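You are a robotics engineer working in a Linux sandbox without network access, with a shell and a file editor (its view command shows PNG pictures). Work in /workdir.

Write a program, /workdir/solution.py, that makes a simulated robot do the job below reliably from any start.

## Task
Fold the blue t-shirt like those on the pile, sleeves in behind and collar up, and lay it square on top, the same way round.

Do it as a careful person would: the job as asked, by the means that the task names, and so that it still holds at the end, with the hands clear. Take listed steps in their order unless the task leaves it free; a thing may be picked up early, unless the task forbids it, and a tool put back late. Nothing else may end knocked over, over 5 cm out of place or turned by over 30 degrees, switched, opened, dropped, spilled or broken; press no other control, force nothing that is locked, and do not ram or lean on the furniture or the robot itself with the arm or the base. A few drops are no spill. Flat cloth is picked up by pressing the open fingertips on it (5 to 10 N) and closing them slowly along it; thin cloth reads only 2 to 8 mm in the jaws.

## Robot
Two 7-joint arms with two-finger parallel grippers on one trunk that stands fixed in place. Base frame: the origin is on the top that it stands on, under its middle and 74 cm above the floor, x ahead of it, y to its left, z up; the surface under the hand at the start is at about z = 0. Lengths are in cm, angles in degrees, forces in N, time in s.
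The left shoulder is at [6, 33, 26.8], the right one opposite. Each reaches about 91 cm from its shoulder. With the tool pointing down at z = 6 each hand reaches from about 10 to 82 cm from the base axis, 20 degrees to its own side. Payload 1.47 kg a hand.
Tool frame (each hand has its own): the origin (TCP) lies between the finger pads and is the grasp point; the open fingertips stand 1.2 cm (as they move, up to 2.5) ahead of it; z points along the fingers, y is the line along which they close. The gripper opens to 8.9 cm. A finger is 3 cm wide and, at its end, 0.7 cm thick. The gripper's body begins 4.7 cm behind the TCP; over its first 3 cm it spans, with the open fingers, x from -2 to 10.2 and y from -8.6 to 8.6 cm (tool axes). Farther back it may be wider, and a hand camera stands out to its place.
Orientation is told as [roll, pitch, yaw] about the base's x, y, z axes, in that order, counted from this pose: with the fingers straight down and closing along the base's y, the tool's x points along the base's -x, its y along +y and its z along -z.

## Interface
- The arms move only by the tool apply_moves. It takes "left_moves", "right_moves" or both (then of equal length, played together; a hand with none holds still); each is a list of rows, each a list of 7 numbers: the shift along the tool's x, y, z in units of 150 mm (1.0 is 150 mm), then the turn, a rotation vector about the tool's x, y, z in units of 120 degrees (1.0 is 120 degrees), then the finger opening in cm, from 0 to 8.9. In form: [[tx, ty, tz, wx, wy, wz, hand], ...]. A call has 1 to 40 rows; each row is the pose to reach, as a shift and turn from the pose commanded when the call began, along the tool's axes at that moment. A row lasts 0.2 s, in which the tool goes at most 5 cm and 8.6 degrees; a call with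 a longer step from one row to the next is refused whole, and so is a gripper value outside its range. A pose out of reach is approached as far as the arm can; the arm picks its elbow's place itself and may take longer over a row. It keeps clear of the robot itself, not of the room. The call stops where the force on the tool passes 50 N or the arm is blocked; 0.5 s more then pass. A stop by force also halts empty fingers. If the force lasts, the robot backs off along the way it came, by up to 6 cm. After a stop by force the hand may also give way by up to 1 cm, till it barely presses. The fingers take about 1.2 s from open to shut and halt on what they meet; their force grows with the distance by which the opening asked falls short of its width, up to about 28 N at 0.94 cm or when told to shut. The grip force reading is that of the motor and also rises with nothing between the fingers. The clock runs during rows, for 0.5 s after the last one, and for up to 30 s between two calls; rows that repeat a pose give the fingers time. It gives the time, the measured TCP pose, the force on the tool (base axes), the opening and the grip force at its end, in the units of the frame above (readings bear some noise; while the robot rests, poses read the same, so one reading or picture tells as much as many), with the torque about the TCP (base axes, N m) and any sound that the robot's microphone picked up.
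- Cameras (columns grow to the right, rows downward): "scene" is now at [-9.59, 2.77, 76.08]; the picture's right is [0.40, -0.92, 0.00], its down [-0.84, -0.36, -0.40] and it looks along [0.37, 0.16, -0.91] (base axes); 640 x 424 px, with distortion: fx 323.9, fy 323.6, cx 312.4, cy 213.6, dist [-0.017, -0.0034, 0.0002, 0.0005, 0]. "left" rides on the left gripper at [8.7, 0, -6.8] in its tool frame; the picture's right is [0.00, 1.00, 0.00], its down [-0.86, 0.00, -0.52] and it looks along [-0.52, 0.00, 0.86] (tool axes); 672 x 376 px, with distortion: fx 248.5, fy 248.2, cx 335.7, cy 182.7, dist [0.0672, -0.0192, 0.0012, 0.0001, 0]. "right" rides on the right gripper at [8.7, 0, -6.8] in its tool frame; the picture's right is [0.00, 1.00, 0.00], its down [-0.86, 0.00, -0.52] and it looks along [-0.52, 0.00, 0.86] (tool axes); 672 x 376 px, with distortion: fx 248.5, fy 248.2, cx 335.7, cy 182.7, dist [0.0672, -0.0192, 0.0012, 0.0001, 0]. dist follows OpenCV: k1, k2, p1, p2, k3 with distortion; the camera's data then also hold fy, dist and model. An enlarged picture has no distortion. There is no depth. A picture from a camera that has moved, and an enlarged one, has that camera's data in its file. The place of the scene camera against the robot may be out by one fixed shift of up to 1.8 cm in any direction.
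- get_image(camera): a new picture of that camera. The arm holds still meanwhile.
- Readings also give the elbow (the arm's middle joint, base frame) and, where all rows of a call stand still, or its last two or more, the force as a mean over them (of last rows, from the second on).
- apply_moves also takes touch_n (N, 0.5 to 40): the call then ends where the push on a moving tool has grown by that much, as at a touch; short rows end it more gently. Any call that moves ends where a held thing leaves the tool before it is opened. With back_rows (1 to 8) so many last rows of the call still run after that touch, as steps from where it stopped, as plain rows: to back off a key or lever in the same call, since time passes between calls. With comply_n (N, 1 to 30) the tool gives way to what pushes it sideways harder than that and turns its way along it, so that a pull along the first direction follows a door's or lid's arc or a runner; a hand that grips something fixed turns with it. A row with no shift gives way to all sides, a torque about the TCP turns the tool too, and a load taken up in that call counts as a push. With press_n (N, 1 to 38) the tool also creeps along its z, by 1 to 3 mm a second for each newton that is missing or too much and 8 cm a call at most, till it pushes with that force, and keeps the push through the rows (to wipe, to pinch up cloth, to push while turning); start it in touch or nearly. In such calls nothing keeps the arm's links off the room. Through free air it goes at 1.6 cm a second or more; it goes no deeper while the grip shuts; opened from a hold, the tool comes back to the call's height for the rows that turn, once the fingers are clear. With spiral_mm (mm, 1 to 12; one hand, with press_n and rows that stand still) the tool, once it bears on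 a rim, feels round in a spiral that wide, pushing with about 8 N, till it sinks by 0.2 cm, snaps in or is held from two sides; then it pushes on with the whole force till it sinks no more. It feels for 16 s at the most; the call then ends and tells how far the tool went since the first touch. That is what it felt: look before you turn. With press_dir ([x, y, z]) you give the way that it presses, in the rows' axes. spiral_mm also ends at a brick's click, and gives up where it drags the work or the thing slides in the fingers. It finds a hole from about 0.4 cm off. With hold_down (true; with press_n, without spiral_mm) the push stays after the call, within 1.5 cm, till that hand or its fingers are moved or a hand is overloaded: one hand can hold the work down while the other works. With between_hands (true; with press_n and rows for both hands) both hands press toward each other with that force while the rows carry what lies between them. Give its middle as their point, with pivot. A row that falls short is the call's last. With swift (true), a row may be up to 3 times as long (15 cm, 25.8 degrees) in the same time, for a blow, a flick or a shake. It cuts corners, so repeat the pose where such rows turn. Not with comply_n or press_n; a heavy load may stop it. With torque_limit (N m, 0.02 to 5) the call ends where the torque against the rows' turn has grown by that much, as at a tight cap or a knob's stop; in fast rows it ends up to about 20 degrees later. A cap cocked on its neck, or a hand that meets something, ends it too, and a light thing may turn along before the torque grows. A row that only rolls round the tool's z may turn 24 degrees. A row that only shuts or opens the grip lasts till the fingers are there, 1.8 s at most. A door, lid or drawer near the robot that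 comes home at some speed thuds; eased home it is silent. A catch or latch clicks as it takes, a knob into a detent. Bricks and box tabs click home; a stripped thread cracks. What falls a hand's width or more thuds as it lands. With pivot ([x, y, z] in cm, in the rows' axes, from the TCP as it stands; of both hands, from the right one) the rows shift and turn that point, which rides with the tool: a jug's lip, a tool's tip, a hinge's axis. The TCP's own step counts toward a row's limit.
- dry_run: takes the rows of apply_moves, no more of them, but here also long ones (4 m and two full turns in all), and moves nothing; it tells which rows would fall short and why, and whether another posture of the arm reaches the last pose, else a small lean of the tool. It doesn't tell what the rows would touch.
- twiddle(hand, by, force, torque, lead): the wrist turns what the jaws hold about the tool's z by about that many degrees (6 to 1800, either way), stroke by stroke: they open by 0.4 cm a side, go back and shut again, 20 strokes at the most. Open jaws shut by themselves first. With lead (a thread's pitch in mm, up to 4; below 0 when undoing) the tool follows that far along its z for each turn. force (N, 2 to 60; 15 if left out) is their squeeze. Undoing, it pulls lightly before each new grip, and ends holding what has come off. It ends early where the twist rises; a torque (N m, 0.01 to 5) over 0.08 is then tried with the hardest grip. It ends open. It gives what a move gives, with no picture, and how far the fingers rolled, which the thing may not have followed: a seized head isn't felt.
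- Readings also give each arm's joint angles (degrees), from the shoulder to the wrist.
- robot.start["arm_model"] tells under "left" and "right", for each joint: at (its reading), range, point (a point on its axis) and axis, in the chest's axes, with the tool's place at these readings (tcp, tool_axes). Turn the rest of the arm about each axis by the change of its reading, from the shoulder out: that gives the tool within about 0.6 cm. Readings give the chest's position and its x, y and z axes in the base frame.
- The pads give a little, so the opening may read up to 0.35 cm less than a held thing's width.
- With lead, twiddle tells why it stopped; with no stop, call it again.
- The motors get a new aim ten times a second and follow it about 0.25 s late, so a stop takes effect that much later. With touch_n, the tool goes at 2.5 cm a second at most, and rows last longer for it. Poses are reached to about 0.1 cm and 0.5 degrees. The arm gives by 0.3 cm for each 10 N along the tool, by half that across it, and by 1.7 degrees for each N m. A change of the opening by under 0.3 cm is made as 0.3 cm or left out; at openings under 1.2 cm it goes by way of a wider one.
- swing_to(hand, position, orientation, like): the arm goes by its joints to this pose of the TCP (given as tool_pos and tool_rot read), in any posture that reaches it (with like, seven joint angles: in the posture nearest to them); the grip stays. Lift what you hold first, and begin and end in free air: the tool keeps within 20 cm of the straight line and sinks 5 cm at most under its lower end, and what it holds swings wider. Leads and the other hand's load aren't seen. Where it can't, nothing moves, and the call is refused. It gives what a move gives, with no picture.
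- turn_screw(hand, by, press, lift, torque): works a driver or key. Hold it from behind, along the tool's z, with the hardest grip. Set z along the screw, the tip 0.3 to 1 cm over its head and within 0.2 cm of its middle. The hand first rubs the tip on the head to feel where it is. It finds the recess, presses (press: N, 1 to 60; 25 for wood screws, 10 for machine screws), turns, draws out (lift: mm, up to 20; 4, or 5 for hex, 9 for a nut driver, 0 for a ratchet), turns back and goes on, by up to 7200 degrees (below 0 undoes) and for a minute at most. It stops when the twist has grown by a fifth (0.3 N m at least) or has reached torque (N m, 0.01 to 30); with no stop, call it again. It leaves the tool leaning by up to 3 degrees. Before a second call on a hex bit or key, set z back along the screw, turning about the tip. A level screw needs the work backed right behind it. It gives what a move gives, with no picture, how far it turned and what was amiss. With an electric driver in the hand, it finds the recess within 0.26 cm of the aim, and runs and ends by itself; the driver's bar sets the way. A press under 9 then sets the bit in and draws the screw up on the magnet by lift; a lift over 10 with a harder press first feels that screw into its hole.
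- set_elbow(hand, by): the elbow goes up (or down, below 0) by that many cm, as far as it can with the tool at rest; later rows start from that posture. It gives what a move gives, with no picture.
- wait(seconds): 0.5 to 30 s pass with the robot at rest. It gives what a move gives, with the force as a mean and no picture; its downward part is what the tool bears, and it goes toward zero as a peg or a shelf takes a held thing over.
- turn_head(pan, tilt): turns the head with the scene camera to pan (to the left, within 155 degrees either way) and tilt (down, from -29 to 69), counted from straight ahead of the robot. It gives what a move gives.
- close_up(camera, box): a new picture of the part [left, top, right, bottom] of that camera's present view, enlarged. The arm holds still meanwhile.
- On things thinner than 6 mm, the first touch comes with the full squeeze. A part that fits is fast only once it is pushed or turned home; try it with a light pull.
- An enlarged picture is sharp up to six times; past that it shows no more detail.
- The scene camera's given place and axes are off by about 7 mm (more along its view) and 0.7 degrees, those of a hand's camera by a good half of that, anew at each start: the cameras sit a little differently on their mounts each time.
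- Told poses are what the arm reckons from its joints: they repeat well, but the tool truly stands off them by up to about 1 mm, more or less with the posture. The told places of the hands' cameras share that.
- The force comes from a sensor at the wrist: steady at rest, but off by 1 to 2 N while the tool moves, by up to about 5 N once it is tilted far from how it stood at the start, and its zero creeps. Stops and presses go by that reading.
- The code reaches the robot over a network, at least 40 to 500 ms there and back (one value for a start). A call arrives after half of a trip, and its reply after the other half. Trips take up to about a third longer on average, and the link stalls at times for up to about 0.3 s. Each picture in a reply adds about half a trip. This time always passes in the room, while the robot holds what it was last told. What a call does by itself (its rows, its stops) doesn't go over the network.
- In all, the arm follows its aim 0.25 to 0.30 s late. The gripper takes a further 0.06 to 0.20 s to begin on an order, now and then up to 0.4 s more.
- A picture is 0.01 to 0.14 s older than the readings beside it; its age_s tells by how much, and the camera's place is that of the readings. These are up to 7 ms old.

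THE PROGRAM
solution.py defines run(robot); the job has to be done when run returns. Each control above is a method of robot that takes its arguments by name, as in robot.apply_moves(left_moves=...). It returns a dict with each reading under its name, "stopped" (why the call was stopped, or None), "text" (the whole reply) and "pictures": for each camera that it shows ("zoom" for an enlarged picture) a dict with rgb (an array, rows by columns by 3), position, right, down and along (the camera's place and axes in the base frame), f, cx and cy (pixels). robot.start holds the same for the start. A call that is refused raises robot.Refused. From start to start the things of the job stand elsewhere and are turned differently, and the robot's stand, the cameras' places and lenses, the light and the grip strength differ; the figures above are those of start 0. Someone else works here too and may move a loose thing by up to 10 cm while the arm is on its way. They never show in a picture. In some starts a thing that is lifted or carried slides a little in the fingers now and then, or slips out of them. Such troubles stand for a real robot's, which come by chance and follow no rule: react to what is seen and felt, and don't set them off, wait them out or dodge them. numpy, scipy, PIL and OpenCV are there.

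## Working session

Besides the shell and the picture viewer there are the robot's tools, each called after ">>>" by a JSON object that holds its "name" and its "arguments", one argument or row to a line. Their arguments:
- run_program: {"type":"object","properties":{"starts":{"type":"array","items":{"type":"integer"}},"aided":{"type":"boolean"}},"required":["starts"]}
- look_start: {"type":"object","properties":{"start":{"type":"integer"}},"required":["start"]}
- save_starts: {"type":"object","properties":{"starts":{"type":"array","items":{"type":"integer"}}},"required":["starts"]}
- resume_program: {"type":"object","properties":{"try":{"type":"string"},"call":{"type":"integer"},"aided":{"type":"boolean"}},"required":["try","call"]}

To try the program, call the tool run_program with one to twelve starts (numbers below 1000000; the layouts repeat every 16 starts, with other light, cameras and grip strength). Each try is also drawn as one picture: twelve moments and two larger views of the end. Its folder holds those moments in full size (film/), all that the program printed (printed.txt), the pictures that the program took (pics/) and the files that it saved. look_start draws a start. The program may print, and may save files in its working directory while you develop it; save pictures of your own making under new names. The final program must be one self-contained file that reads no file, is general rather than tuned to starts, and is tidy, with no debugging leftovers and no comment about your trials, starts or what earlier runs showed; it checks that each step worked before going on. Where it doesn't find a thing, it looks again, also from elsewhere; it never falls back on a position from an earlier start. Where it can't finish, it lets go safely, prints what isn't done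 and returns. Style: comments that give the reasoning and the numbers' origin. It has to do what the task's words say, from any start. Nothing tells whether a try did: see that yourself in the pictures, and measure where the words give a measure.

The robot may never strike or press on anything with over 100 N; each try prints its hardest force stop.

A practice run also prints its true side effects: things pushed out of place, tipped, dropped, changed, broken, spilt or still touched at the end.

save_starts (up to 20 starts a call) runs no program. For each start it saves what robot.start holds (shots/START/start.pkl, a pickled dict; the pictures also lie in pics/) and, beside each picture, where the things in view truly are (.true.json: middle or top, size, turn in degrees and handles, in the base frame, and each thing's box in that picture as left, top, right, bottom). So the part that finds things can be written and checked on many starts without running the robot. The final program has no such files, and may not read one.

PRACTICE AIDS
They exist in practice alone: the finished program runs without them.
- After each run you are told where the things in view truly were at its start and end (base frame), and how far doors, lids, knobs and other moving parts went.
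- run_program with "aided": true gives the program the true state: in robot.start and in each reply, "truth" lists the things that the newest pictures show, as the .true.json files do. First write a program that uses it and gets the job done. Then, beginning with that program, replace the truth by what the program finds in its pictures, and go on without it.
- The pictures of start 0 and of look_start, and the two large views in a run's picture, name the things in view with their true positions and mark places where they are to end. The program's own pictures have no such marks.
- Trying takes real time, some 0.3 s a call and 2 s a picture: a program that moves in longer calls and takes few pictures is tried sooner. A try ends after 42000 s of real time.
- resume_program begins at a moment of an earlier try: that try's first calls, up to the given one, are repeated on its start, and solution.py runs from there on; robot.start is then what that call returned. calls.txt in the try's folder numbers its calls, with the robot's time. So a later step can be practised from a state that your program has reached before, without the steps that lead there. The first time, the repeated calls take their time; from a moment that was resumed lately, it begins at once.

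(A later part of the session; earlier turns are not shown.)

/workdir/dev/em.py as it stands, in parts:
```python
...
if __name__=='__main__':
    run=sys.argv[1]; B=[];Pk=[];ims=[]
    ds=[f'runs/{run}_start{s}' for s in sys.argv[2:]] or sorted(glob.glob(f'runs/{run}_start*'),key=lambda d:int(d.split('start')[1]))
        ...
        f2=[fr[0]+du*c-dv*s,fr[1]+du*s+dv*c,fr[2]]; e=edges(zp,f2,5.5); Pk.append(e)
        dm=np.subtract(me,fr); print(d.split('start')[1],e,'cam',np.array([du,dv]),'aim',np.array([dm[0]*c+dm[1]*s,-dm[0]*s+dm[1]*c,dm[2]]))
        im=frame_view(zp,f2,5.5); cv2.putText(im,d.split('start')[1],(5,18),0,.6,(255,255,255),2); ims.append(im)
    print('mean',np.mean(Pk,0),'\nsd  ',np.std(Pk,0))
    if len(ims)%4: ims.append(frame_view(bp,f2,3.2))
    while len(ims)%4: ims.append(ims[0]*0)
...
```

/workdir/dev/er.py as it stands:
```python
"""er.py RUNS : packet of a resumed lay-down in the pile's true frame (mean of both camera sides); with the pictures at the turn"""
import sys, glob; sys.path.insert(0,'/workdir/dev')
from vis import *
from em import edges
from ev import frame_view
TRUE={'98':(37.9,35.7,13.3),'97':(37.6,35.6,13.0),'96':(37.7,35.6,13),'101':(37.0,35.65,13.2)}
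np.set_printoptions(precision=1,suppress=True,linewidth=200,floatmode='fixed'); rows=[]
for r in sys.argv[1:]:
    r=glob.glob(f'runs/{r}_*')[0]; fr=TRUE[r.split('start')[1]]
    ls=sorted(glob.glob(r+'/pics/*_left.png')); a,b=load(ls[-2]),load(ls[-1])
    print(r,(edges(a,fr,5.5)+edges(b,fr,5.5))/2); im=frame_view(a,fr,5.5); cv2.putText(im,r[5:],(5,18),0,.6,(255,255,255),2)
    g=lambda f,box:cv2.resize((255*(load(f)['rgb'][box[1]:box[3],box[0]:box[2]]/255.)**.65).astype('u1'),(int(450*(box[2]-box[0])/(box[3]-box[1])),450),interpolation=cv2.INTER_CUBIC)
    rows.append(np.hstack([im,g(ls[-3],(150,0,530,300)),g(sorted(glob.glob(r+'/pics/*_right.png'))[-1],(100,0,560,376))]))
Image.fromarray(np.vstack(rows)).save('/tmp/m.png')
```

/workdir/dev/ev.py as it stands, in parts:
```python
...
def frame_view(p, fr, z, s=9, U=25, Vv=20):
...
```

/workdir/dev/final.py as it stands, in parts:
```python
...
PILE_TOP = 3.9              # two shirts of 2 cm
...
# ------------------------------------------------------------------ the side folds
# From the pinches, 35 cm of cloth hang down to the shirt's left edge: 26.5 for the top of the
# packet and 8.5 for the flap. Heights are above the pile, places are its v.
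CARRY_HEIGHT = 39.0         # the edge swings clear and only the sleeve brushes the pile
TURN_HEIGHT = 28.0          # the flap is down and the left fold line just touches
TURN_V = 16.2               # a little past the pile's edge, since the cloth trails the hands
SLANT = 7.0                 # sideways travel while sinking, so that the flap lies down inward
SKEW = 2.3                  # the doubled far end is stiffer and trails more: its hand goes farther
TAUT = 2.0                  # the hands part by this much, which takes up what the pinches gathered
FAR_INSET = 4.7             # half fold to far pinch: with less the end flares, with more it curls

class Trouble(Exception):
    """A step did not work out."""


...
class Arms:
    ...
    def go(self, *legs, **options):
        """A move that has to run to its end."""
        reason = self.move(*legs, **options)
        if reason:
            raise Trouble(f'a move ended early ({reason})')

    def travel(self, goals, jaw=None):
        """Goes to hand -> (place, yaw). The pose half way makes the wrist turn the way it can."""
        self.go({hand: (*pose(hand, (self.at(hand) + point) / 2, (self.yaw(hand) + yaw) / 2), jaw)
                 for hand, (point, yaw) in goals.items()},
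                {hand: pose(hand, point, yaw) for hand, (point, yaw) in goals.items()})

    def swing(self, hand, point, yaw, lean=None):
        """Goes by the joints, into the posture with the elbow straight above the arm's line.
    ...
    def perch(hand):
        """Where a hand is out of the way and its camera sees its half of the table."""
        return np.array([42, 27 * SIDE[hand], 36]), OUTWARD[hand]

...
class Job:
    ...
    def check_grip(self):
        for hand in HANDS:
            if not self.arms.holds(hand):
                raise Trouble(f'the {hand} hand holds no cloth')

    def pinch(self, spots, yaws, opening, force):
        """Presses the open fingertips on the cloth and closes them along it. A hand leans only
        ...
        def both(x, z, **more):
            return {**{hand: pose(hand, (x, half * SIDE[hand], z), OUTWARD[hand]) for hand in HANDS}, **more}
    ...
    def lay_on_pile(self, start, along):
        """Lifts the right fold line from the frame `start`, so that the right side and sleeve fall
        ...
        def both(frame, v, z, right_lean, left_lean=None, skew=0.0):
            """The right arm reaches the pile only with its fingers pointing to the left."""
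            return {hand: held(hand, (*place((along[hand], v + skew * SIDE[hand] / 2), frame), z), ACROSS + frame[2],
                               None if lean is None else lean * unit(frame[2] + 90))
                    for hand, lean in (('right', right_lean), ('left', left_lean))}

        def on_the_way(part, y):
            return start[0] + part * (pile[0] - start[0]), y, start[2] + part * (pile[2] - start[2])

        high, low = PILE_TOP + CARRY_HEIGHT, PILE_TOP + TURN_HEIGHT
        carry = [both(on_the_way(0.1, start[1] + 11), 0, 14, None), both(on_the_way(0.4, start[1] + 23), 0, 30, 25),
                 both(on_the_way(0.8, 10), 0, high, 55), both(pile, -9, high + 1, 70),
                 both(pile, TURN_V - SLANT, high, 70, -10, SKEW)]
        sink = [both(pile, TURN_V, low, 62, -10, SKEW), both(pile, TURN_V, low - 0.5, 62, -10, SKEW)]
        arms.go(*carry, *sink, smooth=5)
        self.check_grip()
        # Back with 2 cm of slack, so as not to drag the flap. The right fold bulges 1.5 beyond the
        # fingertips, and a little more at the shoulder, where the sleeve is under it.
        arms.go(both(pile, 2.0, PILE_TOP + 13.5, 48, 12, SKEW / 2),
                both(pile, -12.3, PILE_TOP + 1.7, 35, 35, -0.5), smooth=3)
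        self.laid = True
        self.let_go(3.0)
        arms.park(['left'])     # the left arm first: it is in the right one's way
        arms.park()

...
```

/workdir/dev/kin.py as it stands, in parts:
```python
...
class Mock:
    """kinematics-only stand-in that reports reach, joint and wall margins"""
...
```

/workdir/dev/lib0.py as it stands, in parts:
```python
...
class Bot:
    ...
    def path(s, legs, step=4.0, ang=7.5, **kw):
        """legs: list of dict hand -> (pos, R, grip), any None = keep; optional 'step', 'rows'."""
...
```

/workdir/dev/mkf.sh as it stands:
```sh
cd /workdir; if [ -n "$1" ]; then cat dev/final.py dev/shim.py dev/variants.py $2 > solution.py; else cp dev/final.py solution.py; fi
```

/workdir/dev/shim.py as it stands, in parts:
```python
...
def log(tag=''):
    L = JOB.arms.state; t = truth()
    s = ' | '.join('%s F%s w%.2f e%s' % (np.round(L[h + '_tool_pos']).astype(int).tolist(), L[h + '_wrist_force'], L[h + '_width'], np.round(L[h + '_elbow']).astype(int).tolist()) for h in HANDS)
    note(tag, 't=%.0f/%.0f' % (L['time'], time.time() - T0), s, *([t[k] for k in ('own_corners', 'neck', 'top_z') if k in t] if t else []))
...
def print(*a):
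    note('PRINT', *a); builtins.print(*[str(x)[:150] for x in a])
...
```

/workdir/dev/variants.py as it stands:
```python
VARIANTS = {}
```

View /tmp/m.png

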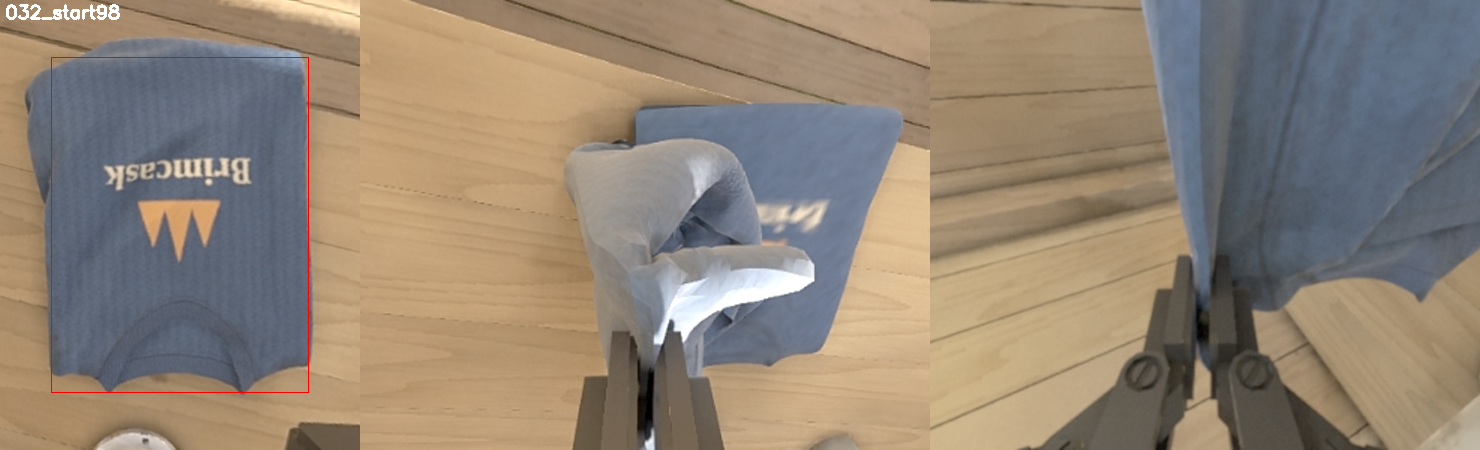

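```bash
cd /workdir; python3 - <<'EOF'
s=open('dev/final.py').read()
def rep(a,b):
    global s
    assert s.count(a)==1,(s.count(a),a)
    s=s.replace(a,b)
rep("both(pile, TURN_V - SLANT, high, 70, -10, SKEW)]","both(pile, TURN_V - SLANT, high, 70, LEAN0, SKEW0)]")
rep("sink = [both(pile, TURN_V, low, 62, -10, SKEW), both(pile, TURN_V, low - 0.5, 62, -10, SKEW)]","sink = [both(pile, TURN_V, low, 62, LEAN1, SKEW), both(pile, TURN_V, low - 0.5, 62, LEAN1, SKEW)]")
rep("PILE_TOP + 13.5, 48, 12, SKEW / 2)","PILE_TOP + 13.5, 48, LEAN2, SKEW / 2)")
rep("TAUT = 2.0 ","LEAN0, LEAN1, LEAN2, SKEW0 = -10, -10, 12, 2.3\nTAUT = 2.0 ")
open('dev/final.py','w').write(s)
EOF
cat > dev/ml.py <<'EOF'
"""ml.py 'NAME=val; ...' : mock of the lay-down"""
import sys, numpy as np; sys.path.insert(0,'/workdir/dev')
from kin import *
ns={}; exec(open('/workdir/dev/final.py').read(),ns); exec(sys.argv[1],ns); H=ns['HANDS']
for pile in ([38.2,35.7,13.5],[35,38,6],[40,34,18]):
    m=Mock(1,None,verbose=False); J=ns['Job'](m); A=J.arms; J.pile.frame=np.array(pile,float); J.check_grip=lambda:None; J.check_unmoved=lambda *a:None
    for h in H[::-1]: A.swing(h,*A.perch(h))
    start=np.array([36.4,-23.5,0]); along={'left':14.3,'right':-11}; spots={h:ns['place']((along[h]+.3-ns['SIDE'][h],0),start) for h in H}
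    A.travel({'right':((*spots['right']+(2,-8),16),180),'left':((*spots['left']+(0,8),18),180)}); J.pinch(spots,{h:180 for h in H},5,8)
    m.verbose=True; A.park=lambda *a:None; print(pile); J.lay_on_pile(start,along)
EOF
for v in "pass" "LEAN0=LEAN1=LEAN2=20"; do echo "== $v"; python3 dev/ml.py "$v"; done
```

```text
== pass
[38.2, 35.7, 13.5]
   mock call 8 left err=0 ang=0 ex=12 ey=56 j4=95 j4m=60 j6=103 j7=62 j5=17 gap=17 [48. 56. 34.]
   mock call 8 right err=0 ang=0 ex=-3 ey=22 j4=170 j4m=69 j6=67 j7=37 j5=79 gap=17 [24. 46. 33.]
   mock call 9 left err=0 ang=0 ex=10 ey=55 j4=120 j4m=98 j6=83 j7=52 j5=33 gap=18 [55. 25.  8.]
   mock call 9 right err=0 ang=0 ex=12 ey=21 j4=118 j4m=72 j6=30 j7=13 j5=71 gap=18 [31. 20.  8.]
   mock call 10 left err=0 ang=0 ex=24 ey=27 j4=101 j4m=90 j6=84 j7=52 j5=33 gap=20 [56. 21. 15.]
   mock call 10 right err=0 ang=0 ex=11 ey=6 j4=126 j4m=118 j6=31 j7=13 j5=70 gap=20 [32. 15. 15.]
[35, 38, 6]
   mock call 8 left err=0 ang=0 ex=10 ey=57 j4=94 j4m=60 j6=102 j7=62 j5=17 gap=13 [23. 50. 33.] [47. 57. 34.] GAP
   mock call 8 right err=0 ang=0 ex=-4 ey=26 j4=170 j4m=60 j6=67 j7=39 j5=80 gap=13 [23. 50. 33.] [23. 50. 33.] GAP
   mock call 9 left err=0 ang=0 ex=8 ey=56 j4=128 j4m=97 j6=84 j7=52 j5=37 gap=13 [23. 49. 32.] [51. 26.  8.] GAP
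   mock call 9 right err=0 ang=0 ex=11 ey=25 j4=118 j4m=63 j6=21 j7=27 j5=74 gap=13 [23. 49. 32.] [25. 23.  8.] GAP
   mock call 10 left err=0 ang=0 ex=20 ey=28 j4=116 j4m=107 j6=78 j7=52 j5=37 gap=21 [51. 21. 15.]
   mock call 10 right err=0 ang=0 ex=9 ey=9 j4=129 j4m=118 j6=18 j7=8 j5=74 gap=21 [26. 19. 15.]
[40, 34, 18]
   mock call 8 left err=0 ang=0 ex=11 ey=55 j4=97 j4m=60 j6=104 j7=62 j5=17 gap=17 [48. 55. 34.]
   mock call 8 right err=0 ang=0 ex=-3 ey=20 j4=170 j4m=75 j6=67 j7=36 j5=78 gap=17 [26. 43. 33.]
   mock call 9 left err=0 ang=0 ex=10 ey=54 j4=116 j4m=92 j6=82 j7=52 j5=30 gap=20 [58. 25.  8.]
   mock call 9 right err=0 ang=0 ex=13 ey=19 j4=117 j4m=77 j6=37 j7=18 j5=72 gap=20 [34. 18.  8.]
   mock call 10 left err=0 ang=0 ex=27 ey=26 j4=92 j4m=78 j6=90 j7=52 j5=30 gap=20 [59. 21. 15.]
   mock call 10 right err=0 ang=0 ex=12 ey=4 j4=123 j4m=117 j6=39 j7=18 j5=67 gap=20 [35. 13. 15.]
== LEAN0=LEAN1=LEAN2=20
[38.2, 35.7, 13.5]
   mock call 8 left err=0 ang=0 ex=9 ey=45 j4=105 j4m=60 j6=104 j7=62 j5=21 gap=17 [48. 55. 34.]
   mock call 8 right err=0 ang=0 ex=-3 ey=22 j4=170 j4m=69 j6=67 j7=37 j5=79 gap=17 [24. 46. 33.]
   mock call 9 left err=0 ang=0 ex=9 ey=44 j4=118 j4m=102 j6=77 j7=51 j5=32 gap=19 [55. 25.  8.]
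   mock call 9 right err=0 ang=0 ex=12 ey=21 j4=118 j4m=72 j6=30 j7=13 j5=71 gap=19 [31. 20.  8.]
   mock call 10 left err=0 ang=0 ex=24 ey=27 j4=102 j4m=90 j6=84 j7=51 j5=32 gap=20 [56. 21. 15.]
   mock call 10 right err=0 ang=0 ex=11 ey=6 j4=126 j4m=118 j6=31 j7=13 j5=70 gap=20 [32. 15. 15.]
[35, 38, 6]
   mock call 8 left err=0 ang=0 ex=8 ey=46 j4=109 j4m=60 j6=102 j7=62 j5=22 gap=14 [23. 50. 33.] [47. 56. 34.] GAP
   mock call 8 right err=0 ang=0 ex=-4 ey=26 j4=170 j4m=60 j6=67 j7=39 j5=80 gap=14 [23. 50. 33.] [23. 50. 33.] GAP
   mock call 9 left err=0 ang=0 ex=7 ey=45 j4=127 j4m=111 j6=73 j7=52 j5=36 gap=15 [23. 49. 32.] [51. 26.  8.] GAP
   mock call 9 right err=0 ang=0 ex=11 ey=25 j4=118 j4m=63 j6=21 j7=27 j5=74 gap=15 [23. 49. 32.] [25. 23.  8.] GAP
   mock call 10 left err=0 ang=0 ex=20 ey=28 j4=116 j4m=107 j6=77 j7=52 j5=36 gap=21 [51. 21. 15.]
   mock call 10 right err=0 ang=0 ex=9 ey=9 j4=129 j4m=118 j6=18 j7=8 j5=74 gap=21 [26. 19. 15.]
[40, 34, 18]
   mock call 8 left err=0 ang=0 ex=10 ey=44 j4=103 j4m=60 j6=105 j7=62 j5=21 gap=17 [48. 54. 34.]
   mock call 8 right err=0 ang=0 ex=-3 ey=20 j4=170 j4m=75 j6=67 j7=36 j5=78 gap=17 [26. 43. 33.]
   mock call 9 left err=0 ang=0 ex=10 ey=44 j4=113 j4m=92 j6=79 j7=52 j5=29 gap=20 [58. 25.  8.]
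   mock call 9 right err=0 ang=0 ex=13 ey=19 j4=117 j4m=77 j6=37 j7=18 j5=72 gap=20 [34. 18.  8.]
   mock call 10 left err=0 ang=0 ex=27 ey=26 j4=92 j4m=78 j6=89 j7=52 j5=29 gap=20 [59. 21. 15.]
   mock call 10 right err=0 ang=0 ex=12 ey=4 j4=123 j4m=117 j6=39 j7=18 j5=67 gap=20 [35. 13. 15.]
```

```bash
cd /workdir; cat > dev/mkr.sh <<'EOF'
cd /workdir; cat dev/final.py dev/res.py > solution.py; printf '%s\n' "$1" >> solution.py; echo "$(ls runs | tail -1 | cut -c1-3)+1: $1" >> dev/res.log
EOF
sh dev/mkr.sh "LEAN0 = LEAN1 = LEAN2 = 20"
```

```text
(no output)
```

>>> {"name": "resume_program", "arguments": {
  "try": "029_start98",
  "call": 63,
  "aided": true
}}

```text
start 98: the program ran to its end; ended at 174 s after 13 calls; force stops 0; side effects: staff pile was pushed out of place; picture: runs/033_start98/film.png
truly, at the start (base frame, cm): blue t-shirt middle [31.8, 4.5, 0.8], its own corners (two of the hem, then the upper outer ends) [[49.5, -14.8, 1.6], [45.1, 21.0, 1.6], [15.7, 30.0, 0.3], [23.8, -10.1, 0.9]], the middle of its top edge [13.8, -1.4, 0.6], 55% lying open; folded blue t-shirt middle [23.0, 59.2, 2.9], turned 85.0 degrees; folded blue t-shirt middle [21.3, 59.6, 0.9], turned 83.0 degrees
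truly, at the end (base frame, cm): blue t-shirt middle [40.5, 37.5, 5.2], its own corners (two of the hem, then the upper outer ends) [[29.5, 31.1, 4.3], [32.0, 35.6, 4.5], [36.5, 31.8, 4.1], [40.4, 31.4, 5.9]], the middle of its top edge [21.6, 32.1, 4.1], 32% lying open; folded blue t-shirt middle [37.9, 35.7, 2.9], turned 103.0 degrees; folded blue t-shirt middle [36.6, 35.2, 0.9], turned 101.0 degrees
[7.7]
```

```bash
cd /workdir; sh dev/mkr.sh "SKEW0 = -3.0; SLANT = 8.0"
```

```text
(no output)
```

>>> {"name": "resume_program", "arguments": {
  "try": "029_start98",
  "call": 63,
  "aided": true
}}

```text
start 98: the program ran to its end; ended at 173 s after 13 calls; force stops 0; side effects: staff pile was pushed out of place; picture: runs/034_start98/film.png
truly, at the start (base frame, cm): blue t-shirt middle [31.8, 4.5, 0.8], its own corners (two of the hem, then the upper outer ends) [[49.5, -14.8, 1.6], [45.1, 21.0, 1.6], [15.7, 30.0, 0.3], [23.8, -10.1, 0.9]], the middle of its top edge [13.8, -1.4, 0.6], 55% lying open; folded blue t-shirt middle [23.0, 59.2, 2.9], turned 85.0 degrees; folded blue t-shirt middle [21.3, 59.6, 0.9], turned 83.0 degrees
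truly, at the end (base frame, cm): blue t-shirt middle [40.6, 37.1, 5.4], its own corners (two of the hem, then the upper outer ends) [[29.6, 31.1, 4.4], [30.5, 35.9, 4.5], [34.9, 31.4, 4.2], [40.6, 31.0, 5.7]], the middle of its top edge [21.6, 31.9, 4.1], 31% lying open; folded blue t-shirt middle [37.9, 35.7, 2.9], turned 103.0 degrees; folded blue t-shirt middle [36.6, 35.2, 0.9], turned 101.0 degrees
[9.4]
```

```bash
cd /workdir; rm -f /tmp/m.png; python3 dev/er.py 033 034; tail -1 runs/033*/solution.py runs/034*/solution.py 2>/dev/null || for r in runs/03[34]*; do tail -1 $r/solution.py; done
```

```text
runs/033_start98 [ 14.2  15.4  17.4 -14.4 -13.8 -13.7  20.1  20.8  19.4 -18.1 -18.4]
runs/034_start98 [ 15.1  15.2  15.0 -14.4 -14.1 -13.8  20.2  20.9  19.6 -18.3 -18.4]
LEAN0 = LEAN1 = LEAN2 = 20
SKEW0 = -3.0; SLANT = 8.0
```

View /tmp/m.png

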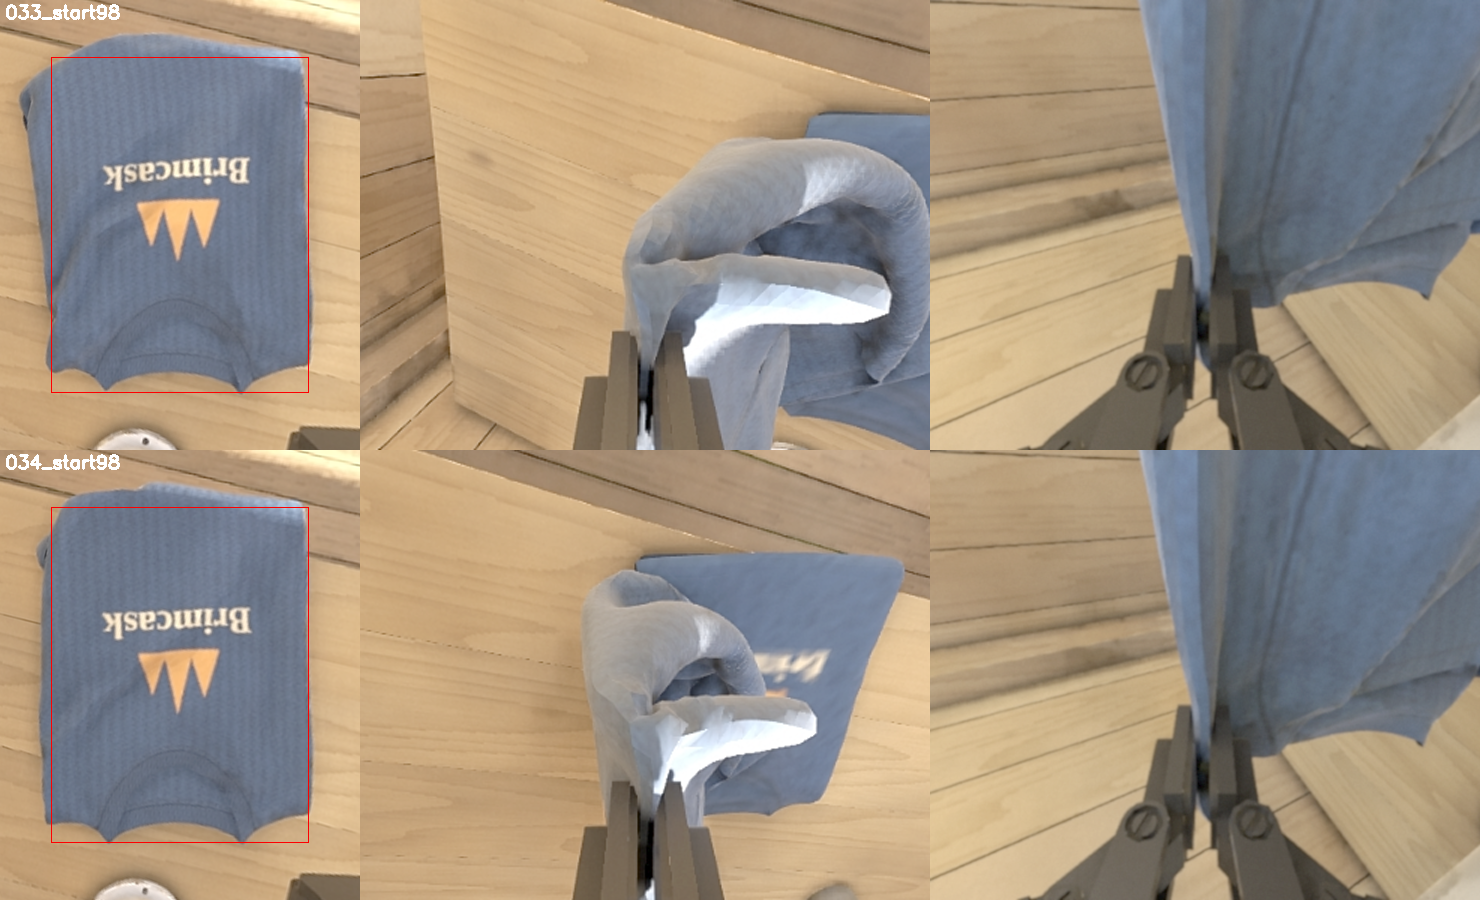

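```bash
cd /workdir; python3 - <<'EOF'
s=open('dev/final.py').read()
s=s.replace("both(pile, TURN_V - SLANT, high, 70, LEAN0, SKEW0)]","both(pile, TURN_V - SLANT, high - DIP, 70, LEAN0, SKEW0)]").replace("LEAN0, LEAN1, LEAN2, SKEW0 = -10, -10, 12, 2.3","LEAN0, LEAN1, LEAN2, SKEW0, DIP = -10, -10, 12, 2.3, 0.0")
open('dev/final.py','w').write(s)
EOF
sh dev/mkr.sh "SKEW0 = -1.0; SLANT = 9.0; DIP = 3.0"
```

```text
(no output)
```

>>> {"name": "resume_program", "arguments": {
  "try": "029_start98",
  "call": 63,
  "aided": true
}}

```text
start 98: the program ran to its end; ended at 172 s after 13 calls; force stops 0; side effects: staff pile was pushed out of place; picture: runs/035_start98/film.png
truly, at the start (base frame, cm): blue t-shirt middle [31.8, 4.5, 0.8], its own corners (two of the hem, then the upper outer ends) [[49.5, -14.8, 1.6], [45.1, 21.0, 1.6], [15.7, 30.0, 0.3], [23.8, -10.1, 0.9]], the middle of its top edge [13.8, -1.4, 0.6], 55% lying open; folded blue t-shirt middle [23.0, 59.2, 2.9], turned 85.0 degrees; folded blue t-shirt middle [21.3, 59.6, 0.9], turned 83.0 degrees
truly, at the end (base frame, cm): blue t-shirt middle [40.9, 35.3, 5.5], its own corners (two of the hem, then the upper outer ends) [[29.2, 30.8, 4.4], [32.7, 31.7, 4.8], [35.7, 25.0, 4.0], [40.6, 31.4, 6.8]], the middle of its top edge [21.7, 31.7, 4.1], 28% lying open; folded blue t-shirt middle [37.9, 35.7, 2.9], turned 103.0 degrees; folded blue t-shirt middle [36.6, 35.2, 0.9], turned 101.0 degrees
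[8.7]
```

```bash
cd /workdir; rm -f /tmp/m.png; python3 dev/er.py 035
```

```text
runs/035_start98 [ 13.7  13.4  13.0 -14.4 -14.1 -13.8  19.1  20.8  19.3 -18.2 -18.5]
```

View /tmp/m.png

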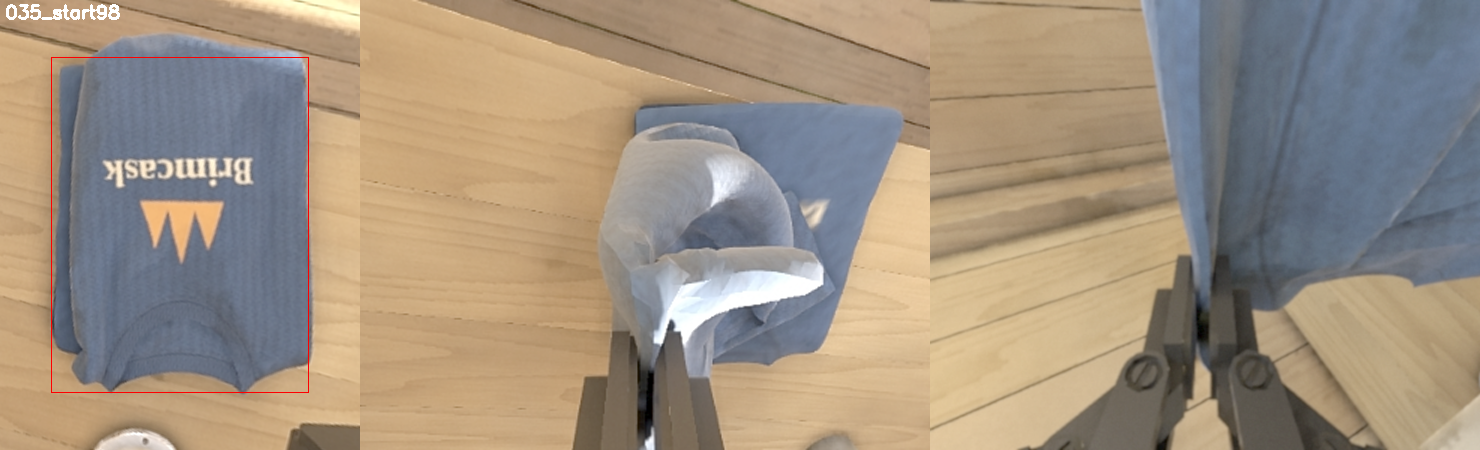

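```bash
cd /workdir; python3 - <<'EOF'
s=open('dev/final.py').read()
i=s.index("        high, low = PILE_TOP + CARRY_HEIGHT"); j=s.index("        self.laid = True")
s=s[:i]+'''        high = PILE_TOP + CARRY_HEIGHT
        arms.go(both(on_the_way(0.1, start[1] + 11), 0, 14, None), both(on_the_way(0.4, start[1] + 23), 0, 30, 25),
                both(on_the_way(0.8, 10), 0, high, 55), both(pile, -9, high + 1, 70),
                both(pile, TOUCH_V, PILE_TOP + TOUCH_HEIGHT, 70, -10),
                both(pile, TURN_V, PILE_TOP + TURN_HEIGHT, 65, -10, SKEW), smooth=5)
        self.check_grip()
        # Back with 2 cm of slack, so as not to drag the flap. The right fold bulges 1.5 beyond the
        # fingertips, and a little more at the shoulder, where the sleeve is under it.
        arms.go(both(pile, TURN_V - 1, PILE_TOP + 26.5, 60, -10, SKEW),
                both(pile, 2.0, PILE_TOP + 13.5, 48, 12, SKEW / 2),
                both(pile, -12.3, PILE_TOP + 1.7, 35, 35, -0.5), smooth=3)
'''+s[j:]
s=s.replace("LEAN0, LEAN1, LEAN2, SKEW0, DIP = -10, -10, 12, 2.3, 0.0","TOUCH_V, TOUCH_HEIGHT = 7.0, 36.0")
open('dev/final.py','w').write(s)
EOF
python3 dev/ml.py "TURN_V=17; TURN_HEIGHT=31" | head -8; sh dev/mkr.sh "TURN_V = 17.0; TURN_HEIGHT = 31.0"; grep -h "^true" runs/028_start8[45]/log.txt | cut -c1-700
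```

```text
[38.2, 35.7, 13.5]
   mock call 8 left err=0 ang=0 ex=11 ey=57 j4=88 j4m=60 j6=103 j7=62 j5=17 gap=17 [48. 57. 37.]
   mock call 8 right err=0 ang=0 ex=-3 ey=22 j4=170 j4m=66 j6=67 j7=37 j5=81 gap=17 [24. 46. 36.]
   mock call 9 left err=0 ang=0 ex=10 ey=57 j4=120 j4m=89 j6=90 j7=52 j5=33 gap=17 [55. 25.  8.]
   mock call 9 right err=0 ang=0 ex=12 ey=22 j4=118 j4m=67 j6=31 j7=13 j5=71 gap=17 [31. 20.  8.]
   mock call 10 left err=0 ang=0 ex=24 ey=27 j4=101 j4m=90 j6=84 j7=52 j5=33 gap=20 [56. 21. 15.]
   mock call 10 right err=0 ang=0 ex=11 ey=6 j4=126 j4m=118 j6=31 j7=13 j5=71 gap=20 [32. 15. 15.]
[35, 38, 6]
true {'name': 'blue t-shirt', 'centre': [38.3, 35.3, 5.1], 'corners': [[56.2, 25.6, 5.9], [50.9, 50.0, 8.1], [17.9, 45.6, 6.3], [25.1, 18.9, 5.1]], 'top_z': 8.8, 'own_corners': [[29.7, 26.4, 5.5], [27.0, 33.5, 4.5], [31.3, 26.6, 4.0], [31.6, 38.8, 4.8]], 'lies_open': 0.27, 'neck': [20.4, 33.2, 4.1]}
true {'name': 'blue t-shirt', 'centre': [39.6, 35.2, 5.3], 'corners': [[57.5, 26.7, 5.6], [51.6, 50.9, 6.0], [18.8, 43.9, 7.2], [26.3, 18.9, 5.6]], 'top_z': 8.5, 'own_corners': [[28.4, 25.5, 4.9], [28.9, 31.4, 4.6], [31.8, 26.4, 4.0], [42.7, 27.2, 4.7]], 'lies_open': 0.28, 'neck': [21.7, 32.3, 4.1]}
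```

>>> {"name": "resume_program", "arguments": {
  "try": "029_start98",
  "call": 63,
  "aided": true
}}

```text
start 98: the program ran to its end; ended at 172 s after 13 calls; force stops 0; side effects: staff pile was pushed out of place; picture: runs/036_start98/film.png
truly, at the start (base frame, cm): blue t-shirt middle [31.8, 4.5, 0.8], its own corners (two of the hem, then the upper outer ends) [[49.5, -14.8, 1.6], [45.1, 21.0, 1.6], [15.7, 30.0, 0.3], [23.8, -10.1, 0.9]], the middle of its top edge [13.8, -1.4, 0.6], 55% lying open; folded blue t-shirt middle [23.0, 59.2, 2.9], turned 85.0 degrees; folded blue t-shirt middle [21.3, 59.6, 0.9], turned 83.0 degrees
truly, at the end (base frame, cm): blue t-shirt middle [40.7, 36.4, 5.4], its own corners (two of the hem, then the upper outer ends) [[29.4, 30.9, 4.4], [32.0, 34.4, 4.5], [35.1, 27.9, 4.2], [40.3, 31.8, 6.1]], the middle of its top edge [21.6, 31.8, 4.1], 30% lying open; folded blue t-shirt middle [37.9, 35.7, 2.9], turned 103.0 degrees; folded blue t-shirt middle [36.6, 35.2, 0.9], turned 101.0 degrees
[8.6]
```

```bash
cd /workdir; rm -f /tmp/m.png; python3 dev/er.py 036
```

```text
runs/036_start98 [ 13.7  13.7  13.2 -14.4 -13.9 -13.6  20.1  21.0  19.3 -18.4 -18.5]
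```

View /tmp/m.png

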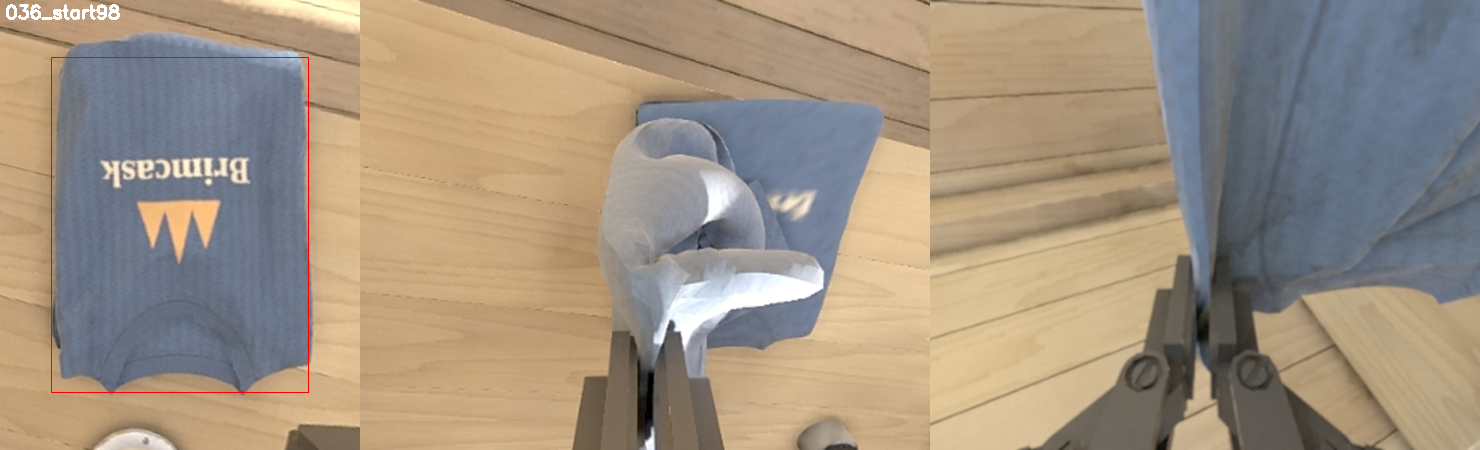

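```bash
cd /workdir; python3 - <<'EOF'
s=open('dev/final.py').read()
i=s.index("# From the pinches, 35 cm of cloth"); j=s.index("class Trouble")
s=s[:i]+'''# From the pinches, 37 cm of cloth hang down to the shirt's left edge: 28.5 for the top of the
# packet and its bend, 8.5 for the flap. Heights are above the pile, places are its v.
# An edge that is set down plumb may buckle to either side; one that trails always folds inward.
CARRY_HEIGHT = 39.0         # the edge swings clear and only the sleeve brushes the pile
TOUCH_V, TOUCH_HEIGHT = 7.0, 36.0           # the edge is down, some cm short of its place
TURN_V, TURN_HEIGHT = 17.2, 31.0            # it has been trailed to its place, 8.5 from the left fold
SKEW = 2.3                  # the doubled far end is stiffer and trails more: its hand goes farther
TAUT = 2.0                  # the hands part by this much, which takes up what the pinches gathered
FAR_INSET = 4.7             # half fold to far pinch: with less the end flares, with more it curls


'''+s[j:]
s=s.replace('''        # Back with 2 cm of slack, so as not to drag the flap. The right fold bulges 1.5 beyond the
        # fingertips, and a little more at the shoulder, where the sleeve is under it.
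''','''        # Down till the whole flap lies, then back with 2 cm of slack, so as not to drag it. The right
        # fold bulges 1.5 beyond the fingertips, and a little more where the sleeve is under it.
''')
open('dev/final.py','w').write(s)
e=open('dev/em.py').read()
e=e.replace("print(d.split('start')[1],e,'cam',np.array([du,dv]),'aim',np.array([dm[0]*c+dm[1]*s,-dm[0]*s+dm[1]*c,dm[2]]))",
"""t=eval([l for l in open(d+'/log.txt') if l.startswith('true')][0][5:]); C=np.array(t['corners'])[:,:2]-fr[:2]; C=np.c_[C@(c,s),C@(-s,c)]; CC.append(C.ravel())
        print(d.split('start')[1],e,'corners FR FL NL NR',C.ravel(),'top',t['top_z'])""").replace("B=[];Pk=[];ims=[]","B=[];Pk=[];ims=[];CC=[]").replace("    if len(ims)%4: ims.append(frame_view(bp","    print('corners',np.mean(CC,0),np.std(CC,0))\n    if len(ims)%4: ims.append(frame_view(bp")
open('dev/em.py','w').write(e)
EOF
echo "VARIANTS = {n: dict(FAR_INSET=4.2, TAUT=1.5) for n in range(0, 16, 2)}" > dev/variants.py; python3 dev/ml.py pass | head -3; sh dev/mkf.sh dev; python3 -c "
ns={}; exec(open('solution.py').read(),ns)"; python3 - <<'EOF'
import glob,re,numpy as np
np.set_printoptions(precision=1,suppress=True,linewidth=200,floatmode='fixed')
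CC=[]
for d in sorted(glob.glob('/workdir/runs/02[468]_start*')):
    try:
        L=open(d+'/log.txt').readlines(); l=[l for l in L if l.startswith('placed [')][0]; t=eval([l for l in L if l.startswith('true')][0][5:])
    except Exception: continue
    m=re.search(r'\(\[([-\d.]+), ([-\d.]+)\], ([-\d.]+)\)',l); fr=[float(m[1]),float(m[2]),float(m[3])-90]; c,s=np.cos(np.radians(fr[2])),np.sin(np.radians(fr[2]))
    C=np.array(t['corners'])[:,:2]-fr[:2]; CC.append(np.r_[np.c_[C@(c,s),C@(-s,c)].ravel(),t['top_z']])
print(len(CC),'old regime corners FR FL NL NR (u,v), top'); print(np.mean(CC,0)); print(np.std(CC,0)); print(np.min(CC,0)); print(np.max(CC,0))
EOF
```

```text
[38.2, 35.7, 13.5]
   mock call 8 left err=0 ang=0 ex=11 ey=57 j4=87 j4m=60 j6=103 j7=62 j5=17 gap=17 [48. 57. 37.]
   mock call 8 right err=0 ang=0 ex=-3 ey=22 j4=170 j4m=65 j6=67 j7=37 j5=81 gap=17 [24. 47. 36.]
32 old regime corners FR FL NL NR (u,v), top
[ 18.0 -12.8  17.6  12.3 -16.0  13.8 -14.5 -14.1   8.5]
[0.6 0.5 1.1 0.9 0.7 0.8 0.7 0.5 0.8]
[ 16.7 -13.6  14.6  10.5 -17.1  11.8 -15.5 -15.0   7.4]
[ 19.3 -12.0  20.2  14.4 -14.3  15.0 -12.8 -13.0  10.8]
```

>>> {"name": "run_program", "arguments": {
  "starts": [96,97,98,99,100,101,102,103,104,105,106,107],
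  "aided": true
}}

```text
start 96: the program ran to its end; ended at 240 s after 97 calls; force stops 0; side effects: none; picture: runs/037_start96/film.png
truly, at the start (base frame, cm): blue t-shirt middle [29.4, 14.8, 0.8], its own corners (two of the hem, then the upper outer ends) [[41.3, -8.5, 1.6], [46.5, 27.2, 1.6], [20.7, 43.6, 0.3], [17.8, 2.8, 0.9]], the middle of its top edge [10.5, 13.8, 0.6], 55% lying open; folded blue t-shirt middle [26.3, 74.7, 2.9], turned 74.0 degrees; folded blue t-shirt middle [24.9, 74.0, 0.9], turned 71.0 degrees
truly, at the end (base frame, cm): blue t-shirt middle [27.9, 72.6, 5.1], its own corners (two of the hem, then the upper outer ends) [[16.6, 66.6, 4.9], [15.7, 73.9, 4.8], [15.9, 67.2, 4.0], [25.4, 77.4, 5.5]], the middle of its top edge [10.5, 77.7, 4.1], 28% lying open

start 97: the program ran to its end; ended at 243 s after 95 calls; force stops 0; side effects: none; picture: runs/037_start97/film.png
truly, at the start (base frame, cm): blue t-shirt middle [27.6, -5.7, 0.8], its own corners (two of the hem, then the upper outer ends) [[46.4, -23.9, 1.6], [39.9, 11.5, 1.6], [10.1, 18.8, 0.3], [20.5, -20.8, 0.9]], the middle of its top edge [10.0, -12.7, 0.6], 55% lying open
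truly, at the end (base frame, cm): blue t-shirt middle [21.5, 57.8, 5.2], its own corners (two of the hem, then the upper outer ends) [[8.0, 55.1, 5.0], [9.6, 60.6, 4.8], [12.8, 51.2, 4.0], [14.9, 61.9, 4.9]], the middle of its top edge [3.6, 61.7, 4.1], 28% lying open

start 98: the program ran to its end; ended at 217 s after 95 calls; force stops 0; side effects: none; picture: runs/037_start98/film.png
truly, at the start (base frame, cm): blue t-shirt middle [31.8, 4.5, 0.8], its own corners (two of the hem, then the upper outer ends) [[49.5, -14.8, 1.6], [45.1, 21.0, 1.6], [15.7, 30.0, 0.3], [23.8, -10.1, 0.9]], the middle of its top edge [13.8, -1.4, 0.6], 55% lying open; folded blue t-shirt middle [23.0, 59.2, 2.9], turned 85.0 degrees; folded blue t-shirt middle [21.3, 59.6, 0.9], turned 83.0 degrees
truly, at the end (base frame, cm): blue t-shirt middle [24.4, 58.5, 5.0], its own corners (two of the hem, then the upper outer ends) [[15.1, 50.7, 5.8], [11.9, 62.1, 4.1], [15.2, 54.4, 4.0], [18.5, 63.4, 5.1]], the middle of its top edge [6.2, 59.5, 4.7], 29% lying open

start 99: the program ran to its end; ended at 171 s after 79 calls; force stops 0; side effects: none; picture: runs/037_start99/film.png
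truly, at the start (base frame, cm): blue t-shirt middle [30.1, -3.5, 0.8], its own corners (two of the hem, then the upper outer ends) [[51.4, -18.8, 1.6], [39.8, 15.4, 1.6], [9.2, 18.2, 0.3], [25.3, -19.4, 0.9]], the middle of its top edge [13.7, -13.0, 0.6], 55% lying open
truly, at the end (base frame, cm): blue t-shirt middle [40.0, 55.0, 5.5], its own corners (two of the hem, then the upper outer ends) [[28.7, 47.6, 5.5], [32.5, 52.8, 4.5], [30.6, 46.9, 4.0], [41.4, 51.5, 6.5]], the middle of its top edge [21.9, 56.5, 4.1], 27% lying open; folded blue t-shirt middle [36.8, 55.6, 2.9], turned 86.0 degrees

start 100: the program ran to its end; ended at 164 s after 79 calls; force stops 0; side effects: none; picture: runs/037_start100/film.png
truly, at the start (base frame, cm): blue t-shirt middle [33.6, 11.5, 0.8], its own corners (two of the hem, then the upper outer ends) [[52.2, -6.9, 1.6], [46.1, 28.6, 1.6], [16.4, 36.3, 0.3], [26.3, -3.4, 0.9]], the middle of its top edge [15.9, 4.8, 0.6], 55% lying open; folded blue t-shirt middle [31.3, 64.1, 2.9], turned 95.0 degrees; folded blue t-shirt middle [29.8, 63.0, 0.9], turned 93.0 degrees
truly, at the end (base frame, cm): blue t-shirt middle [33.4, 63.3, 5.0], its own corners (two of the hem, then the upper outer ends) [[21.5, 55.4, 5.1], [22.6, 62.4, 4.5], [25.6, 55.5, 4.0], [26.2, 67.3, 5.3]], the middle of its top edge [14.6, 63.1, 4.1], 29% lying open

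start 101: the program ran to its end; ended at 175 s after 79 calls; force stops 0; side effects: none; picture: runs/037_start101/film.png
truly, at the start (base frame, cm): blue t-shirt middle [33.3, 12.5, 0.8], its own corners (two of the hem, then the upper outer ends) [[50.9, -6.9, 1.6], [46.6, 28.9, 1.6], [17.4, 38.1, 0.3], [25.2, -2.1, 0.9]], the middle of its top edge [15.3, 6.6, 0.6], 55% lying open; folded blue t-shirt middle [31.6, 62.3, 2.9], turned 85.0 degrees; folded blue t-shirt middle [29.9, 62.6, 0.9], turned 82.0 degrees
truly, at the end (base frame, cm): blue t-shirt middle [34.8, 61.3, 5.1], its own corners (two of the hem, then the upper outer ends) [[26.6, 53.4, 4.6], [23.4, 63.7, 4.4], [25.0, 56.0, 4.0], [30.6, 65.9, 4.9]], the middle of its top edge [16.3, 63.1, 4.1], 29% lying open

start 102: the program ran to its end; ended at 170 s after 79 calls; force stops 0; side effects: none; picture: runs/037_start102/film.png
truly, at the start (base frame, cm): blue t-shirt middle [35.1, 8.6, 0.8], its own corners (two of the hem, then the upper outer ends) [[53.8, -9.8, 1.6], [47.5, 25.7, 1.6], [17.8, 33.2, 0.3], [27.9, -6.5, 0.9]], the middle of its top edge [17.5, 1.7, 0.6], 55% lying open; folded blue t-shirt middle [38.4, 62.0, 2.9], turned 94.0 degrees; folded blue t-shirt middle [36.9, 61.2, 0.9], turned 91.0 degrees
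truly, at the end (base frame, cm): blue t-shirt middle [39.3, 61.4, 5.1], its own corners (two of the hem, then the upper outer ends) [[28.9, 53.3, 5.7], [29.7, 60.1, 5.0], [29.2, 54.7, 4.7], [41.1, 49.4, 4.8]], the middle of its top edge [20.7, 60.7, 4.1], 29% lying open

start 103: the program ran to its end; ended at 212 s after 95 calls; force stops 0; side effects: none; picture: runs/037_start103/film.png
truly, at the start (base frame, cm): blue t-shirt middle [32.0, 0.4, 0.8], its own corners (two of the hem, then the upper outer ends) [[50.0, -18.6, 1.6], [45.0, 17.1, 1.6], [15.6, 25.6, 0.3], [24.3, -14.4, 0.9]], the middle of its top edge [14.2, -5.9, 0.6], 55% lying open; folded blue t-shirt middle [29.6, 58.9, 2.9], turned 74.0 degrees; folded blue t-shirt middle [28.1, 58.2, 0.9], turned 72.0 degrees
truly, at the end (base frame, cm): blue t-shirt middle [30.8, 58.4, 5.2], its own corners (two of the hem, then the upper outer ends) [[22.1, 52.4, 5.5], [18.6, 65.3, 4.1], [21.9, 56.5, 4.0], [25.8, 64.5, 6.0]], the middle of its top edge [13.6, 62.5, 4.1], 28% lying open

start 104: the program ran to its end; ended at 244 s after 95 calls; force stops 0; side effects: none; picture: runs/037_start104/film.png
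truly, at the start (base frame, cm): blue t-shirt middle [31.7, -3.1, 0.8], its own corners (two of the hem, then the upper outer ends) [[46.4, -24.8, 1.6], [47.3, 11.2, 1.6], [19.6, 24.4, 0.3], [21.7, -16.5, 0.9]], the middle of its top edge [13.1, -6.4, 0.6], 55% lying open
truly, at the end (base frame, cm): blue t-shirt middle [25.4, 59.5, 5.2], its own corners (two of the hem, then the upper outer ends) [[15.9, 50.3, 5.6], [15.0, 56.1, 4.1], [21.0, 51.5, 4.0], [17.3, 62.7, 5.3]], the middle of its top edge [8.7, 53.4, 4.1], 28% lying open

start 105: the program ran to its end; ended at 175 s after 79 calls; force stops 0; side effects: none; picture: runs/037_start105/film.png
truly, at the start (base frame, cm): blue t-shirt middle [28.1, -3.6, 0.8], its own corners (two of the hem, then the upper outer ends) [[47.2, -21.6, 1.6], [40.2, 13.8, 1.6], [10.4, 20.7, 0.3], [21.2, -18.7, 0.9]], the middle of its top edge [10.6, -10.8, 0.6], 55% lying open
truly, at the end (base frame, cm): blue t-shirt middle [36.6, 57.5, 5.1], its own corners (two of the hem, then the upper outer ends) [[24.2, 52.4, 5.1], [25.3, 59.5, 4.5], [28.9, 50.7, 4.0], [29.7, 62.0, 5.3]], the middle of its top edge [18.2, 56.1, 4.1], 29% lying open

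start 106: the program ran to its end; ended at 182 s after 79 calls; force stops 0; side effects: none; picture: runs/037_start106/film.png
truly, at the start (base frame, cm): blue t-shirt middle [27.5, -4.9, 0.8], its own corners (two of the hem, then the upper outer ends) [[47.8, -21.4, 1.6], [38.3, 13.4, 1.6], [7.9, 18.0, 0.3], [21.7, -20.5, 0.9]], the middle of its top edge [10.6, -13.4, 0.6], 55% lying open
truly, at the end (base frame, cm): blue t-shirt middle [30.2, 57.4, 5.1], its own corners (two of the hem, then the upper outer ends) [[20.9, 50.3, 5.5], [16.3, 57.8, 4.1], [21.5, 49.7, 4.0], [25.3, 61.6, 4.9]], the middle of its top edge [12.2, 56.6, 4.1], 28% lying open

start 107: the program ran to its end; ended at 248 s after 97 calls; force stops 0; side effects: none; picture: runs/037_start107/film.png
truly, at the start (base frame, cm): blue t-shirt middle [33.7, 19.1, 0.8], its own corners (two of the hem, then the upper outer ends) [[49.0, -2.1, 1.6], [48.8, 33.9, 1.6], [20.8, 46.3, 0.3], [24.1, 5.5, 0.9]], the middle of its top edge [15.2, 15.3, 0.6], 55% lying open
truly, at the end (base frame, cm): blue t-shirt middle [29.0, 74.0, 5.0], its own corners (two of the hem, then the upper outer ends) [[16.1, 73.1, 4.2], [17.9, 80.1, 4.4], [19.9, 70.2, 4.0], [24.2, 80.7, 4.9]], the middle of its top edge [10.7, 78.1, 4.1], 29% lying open
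```

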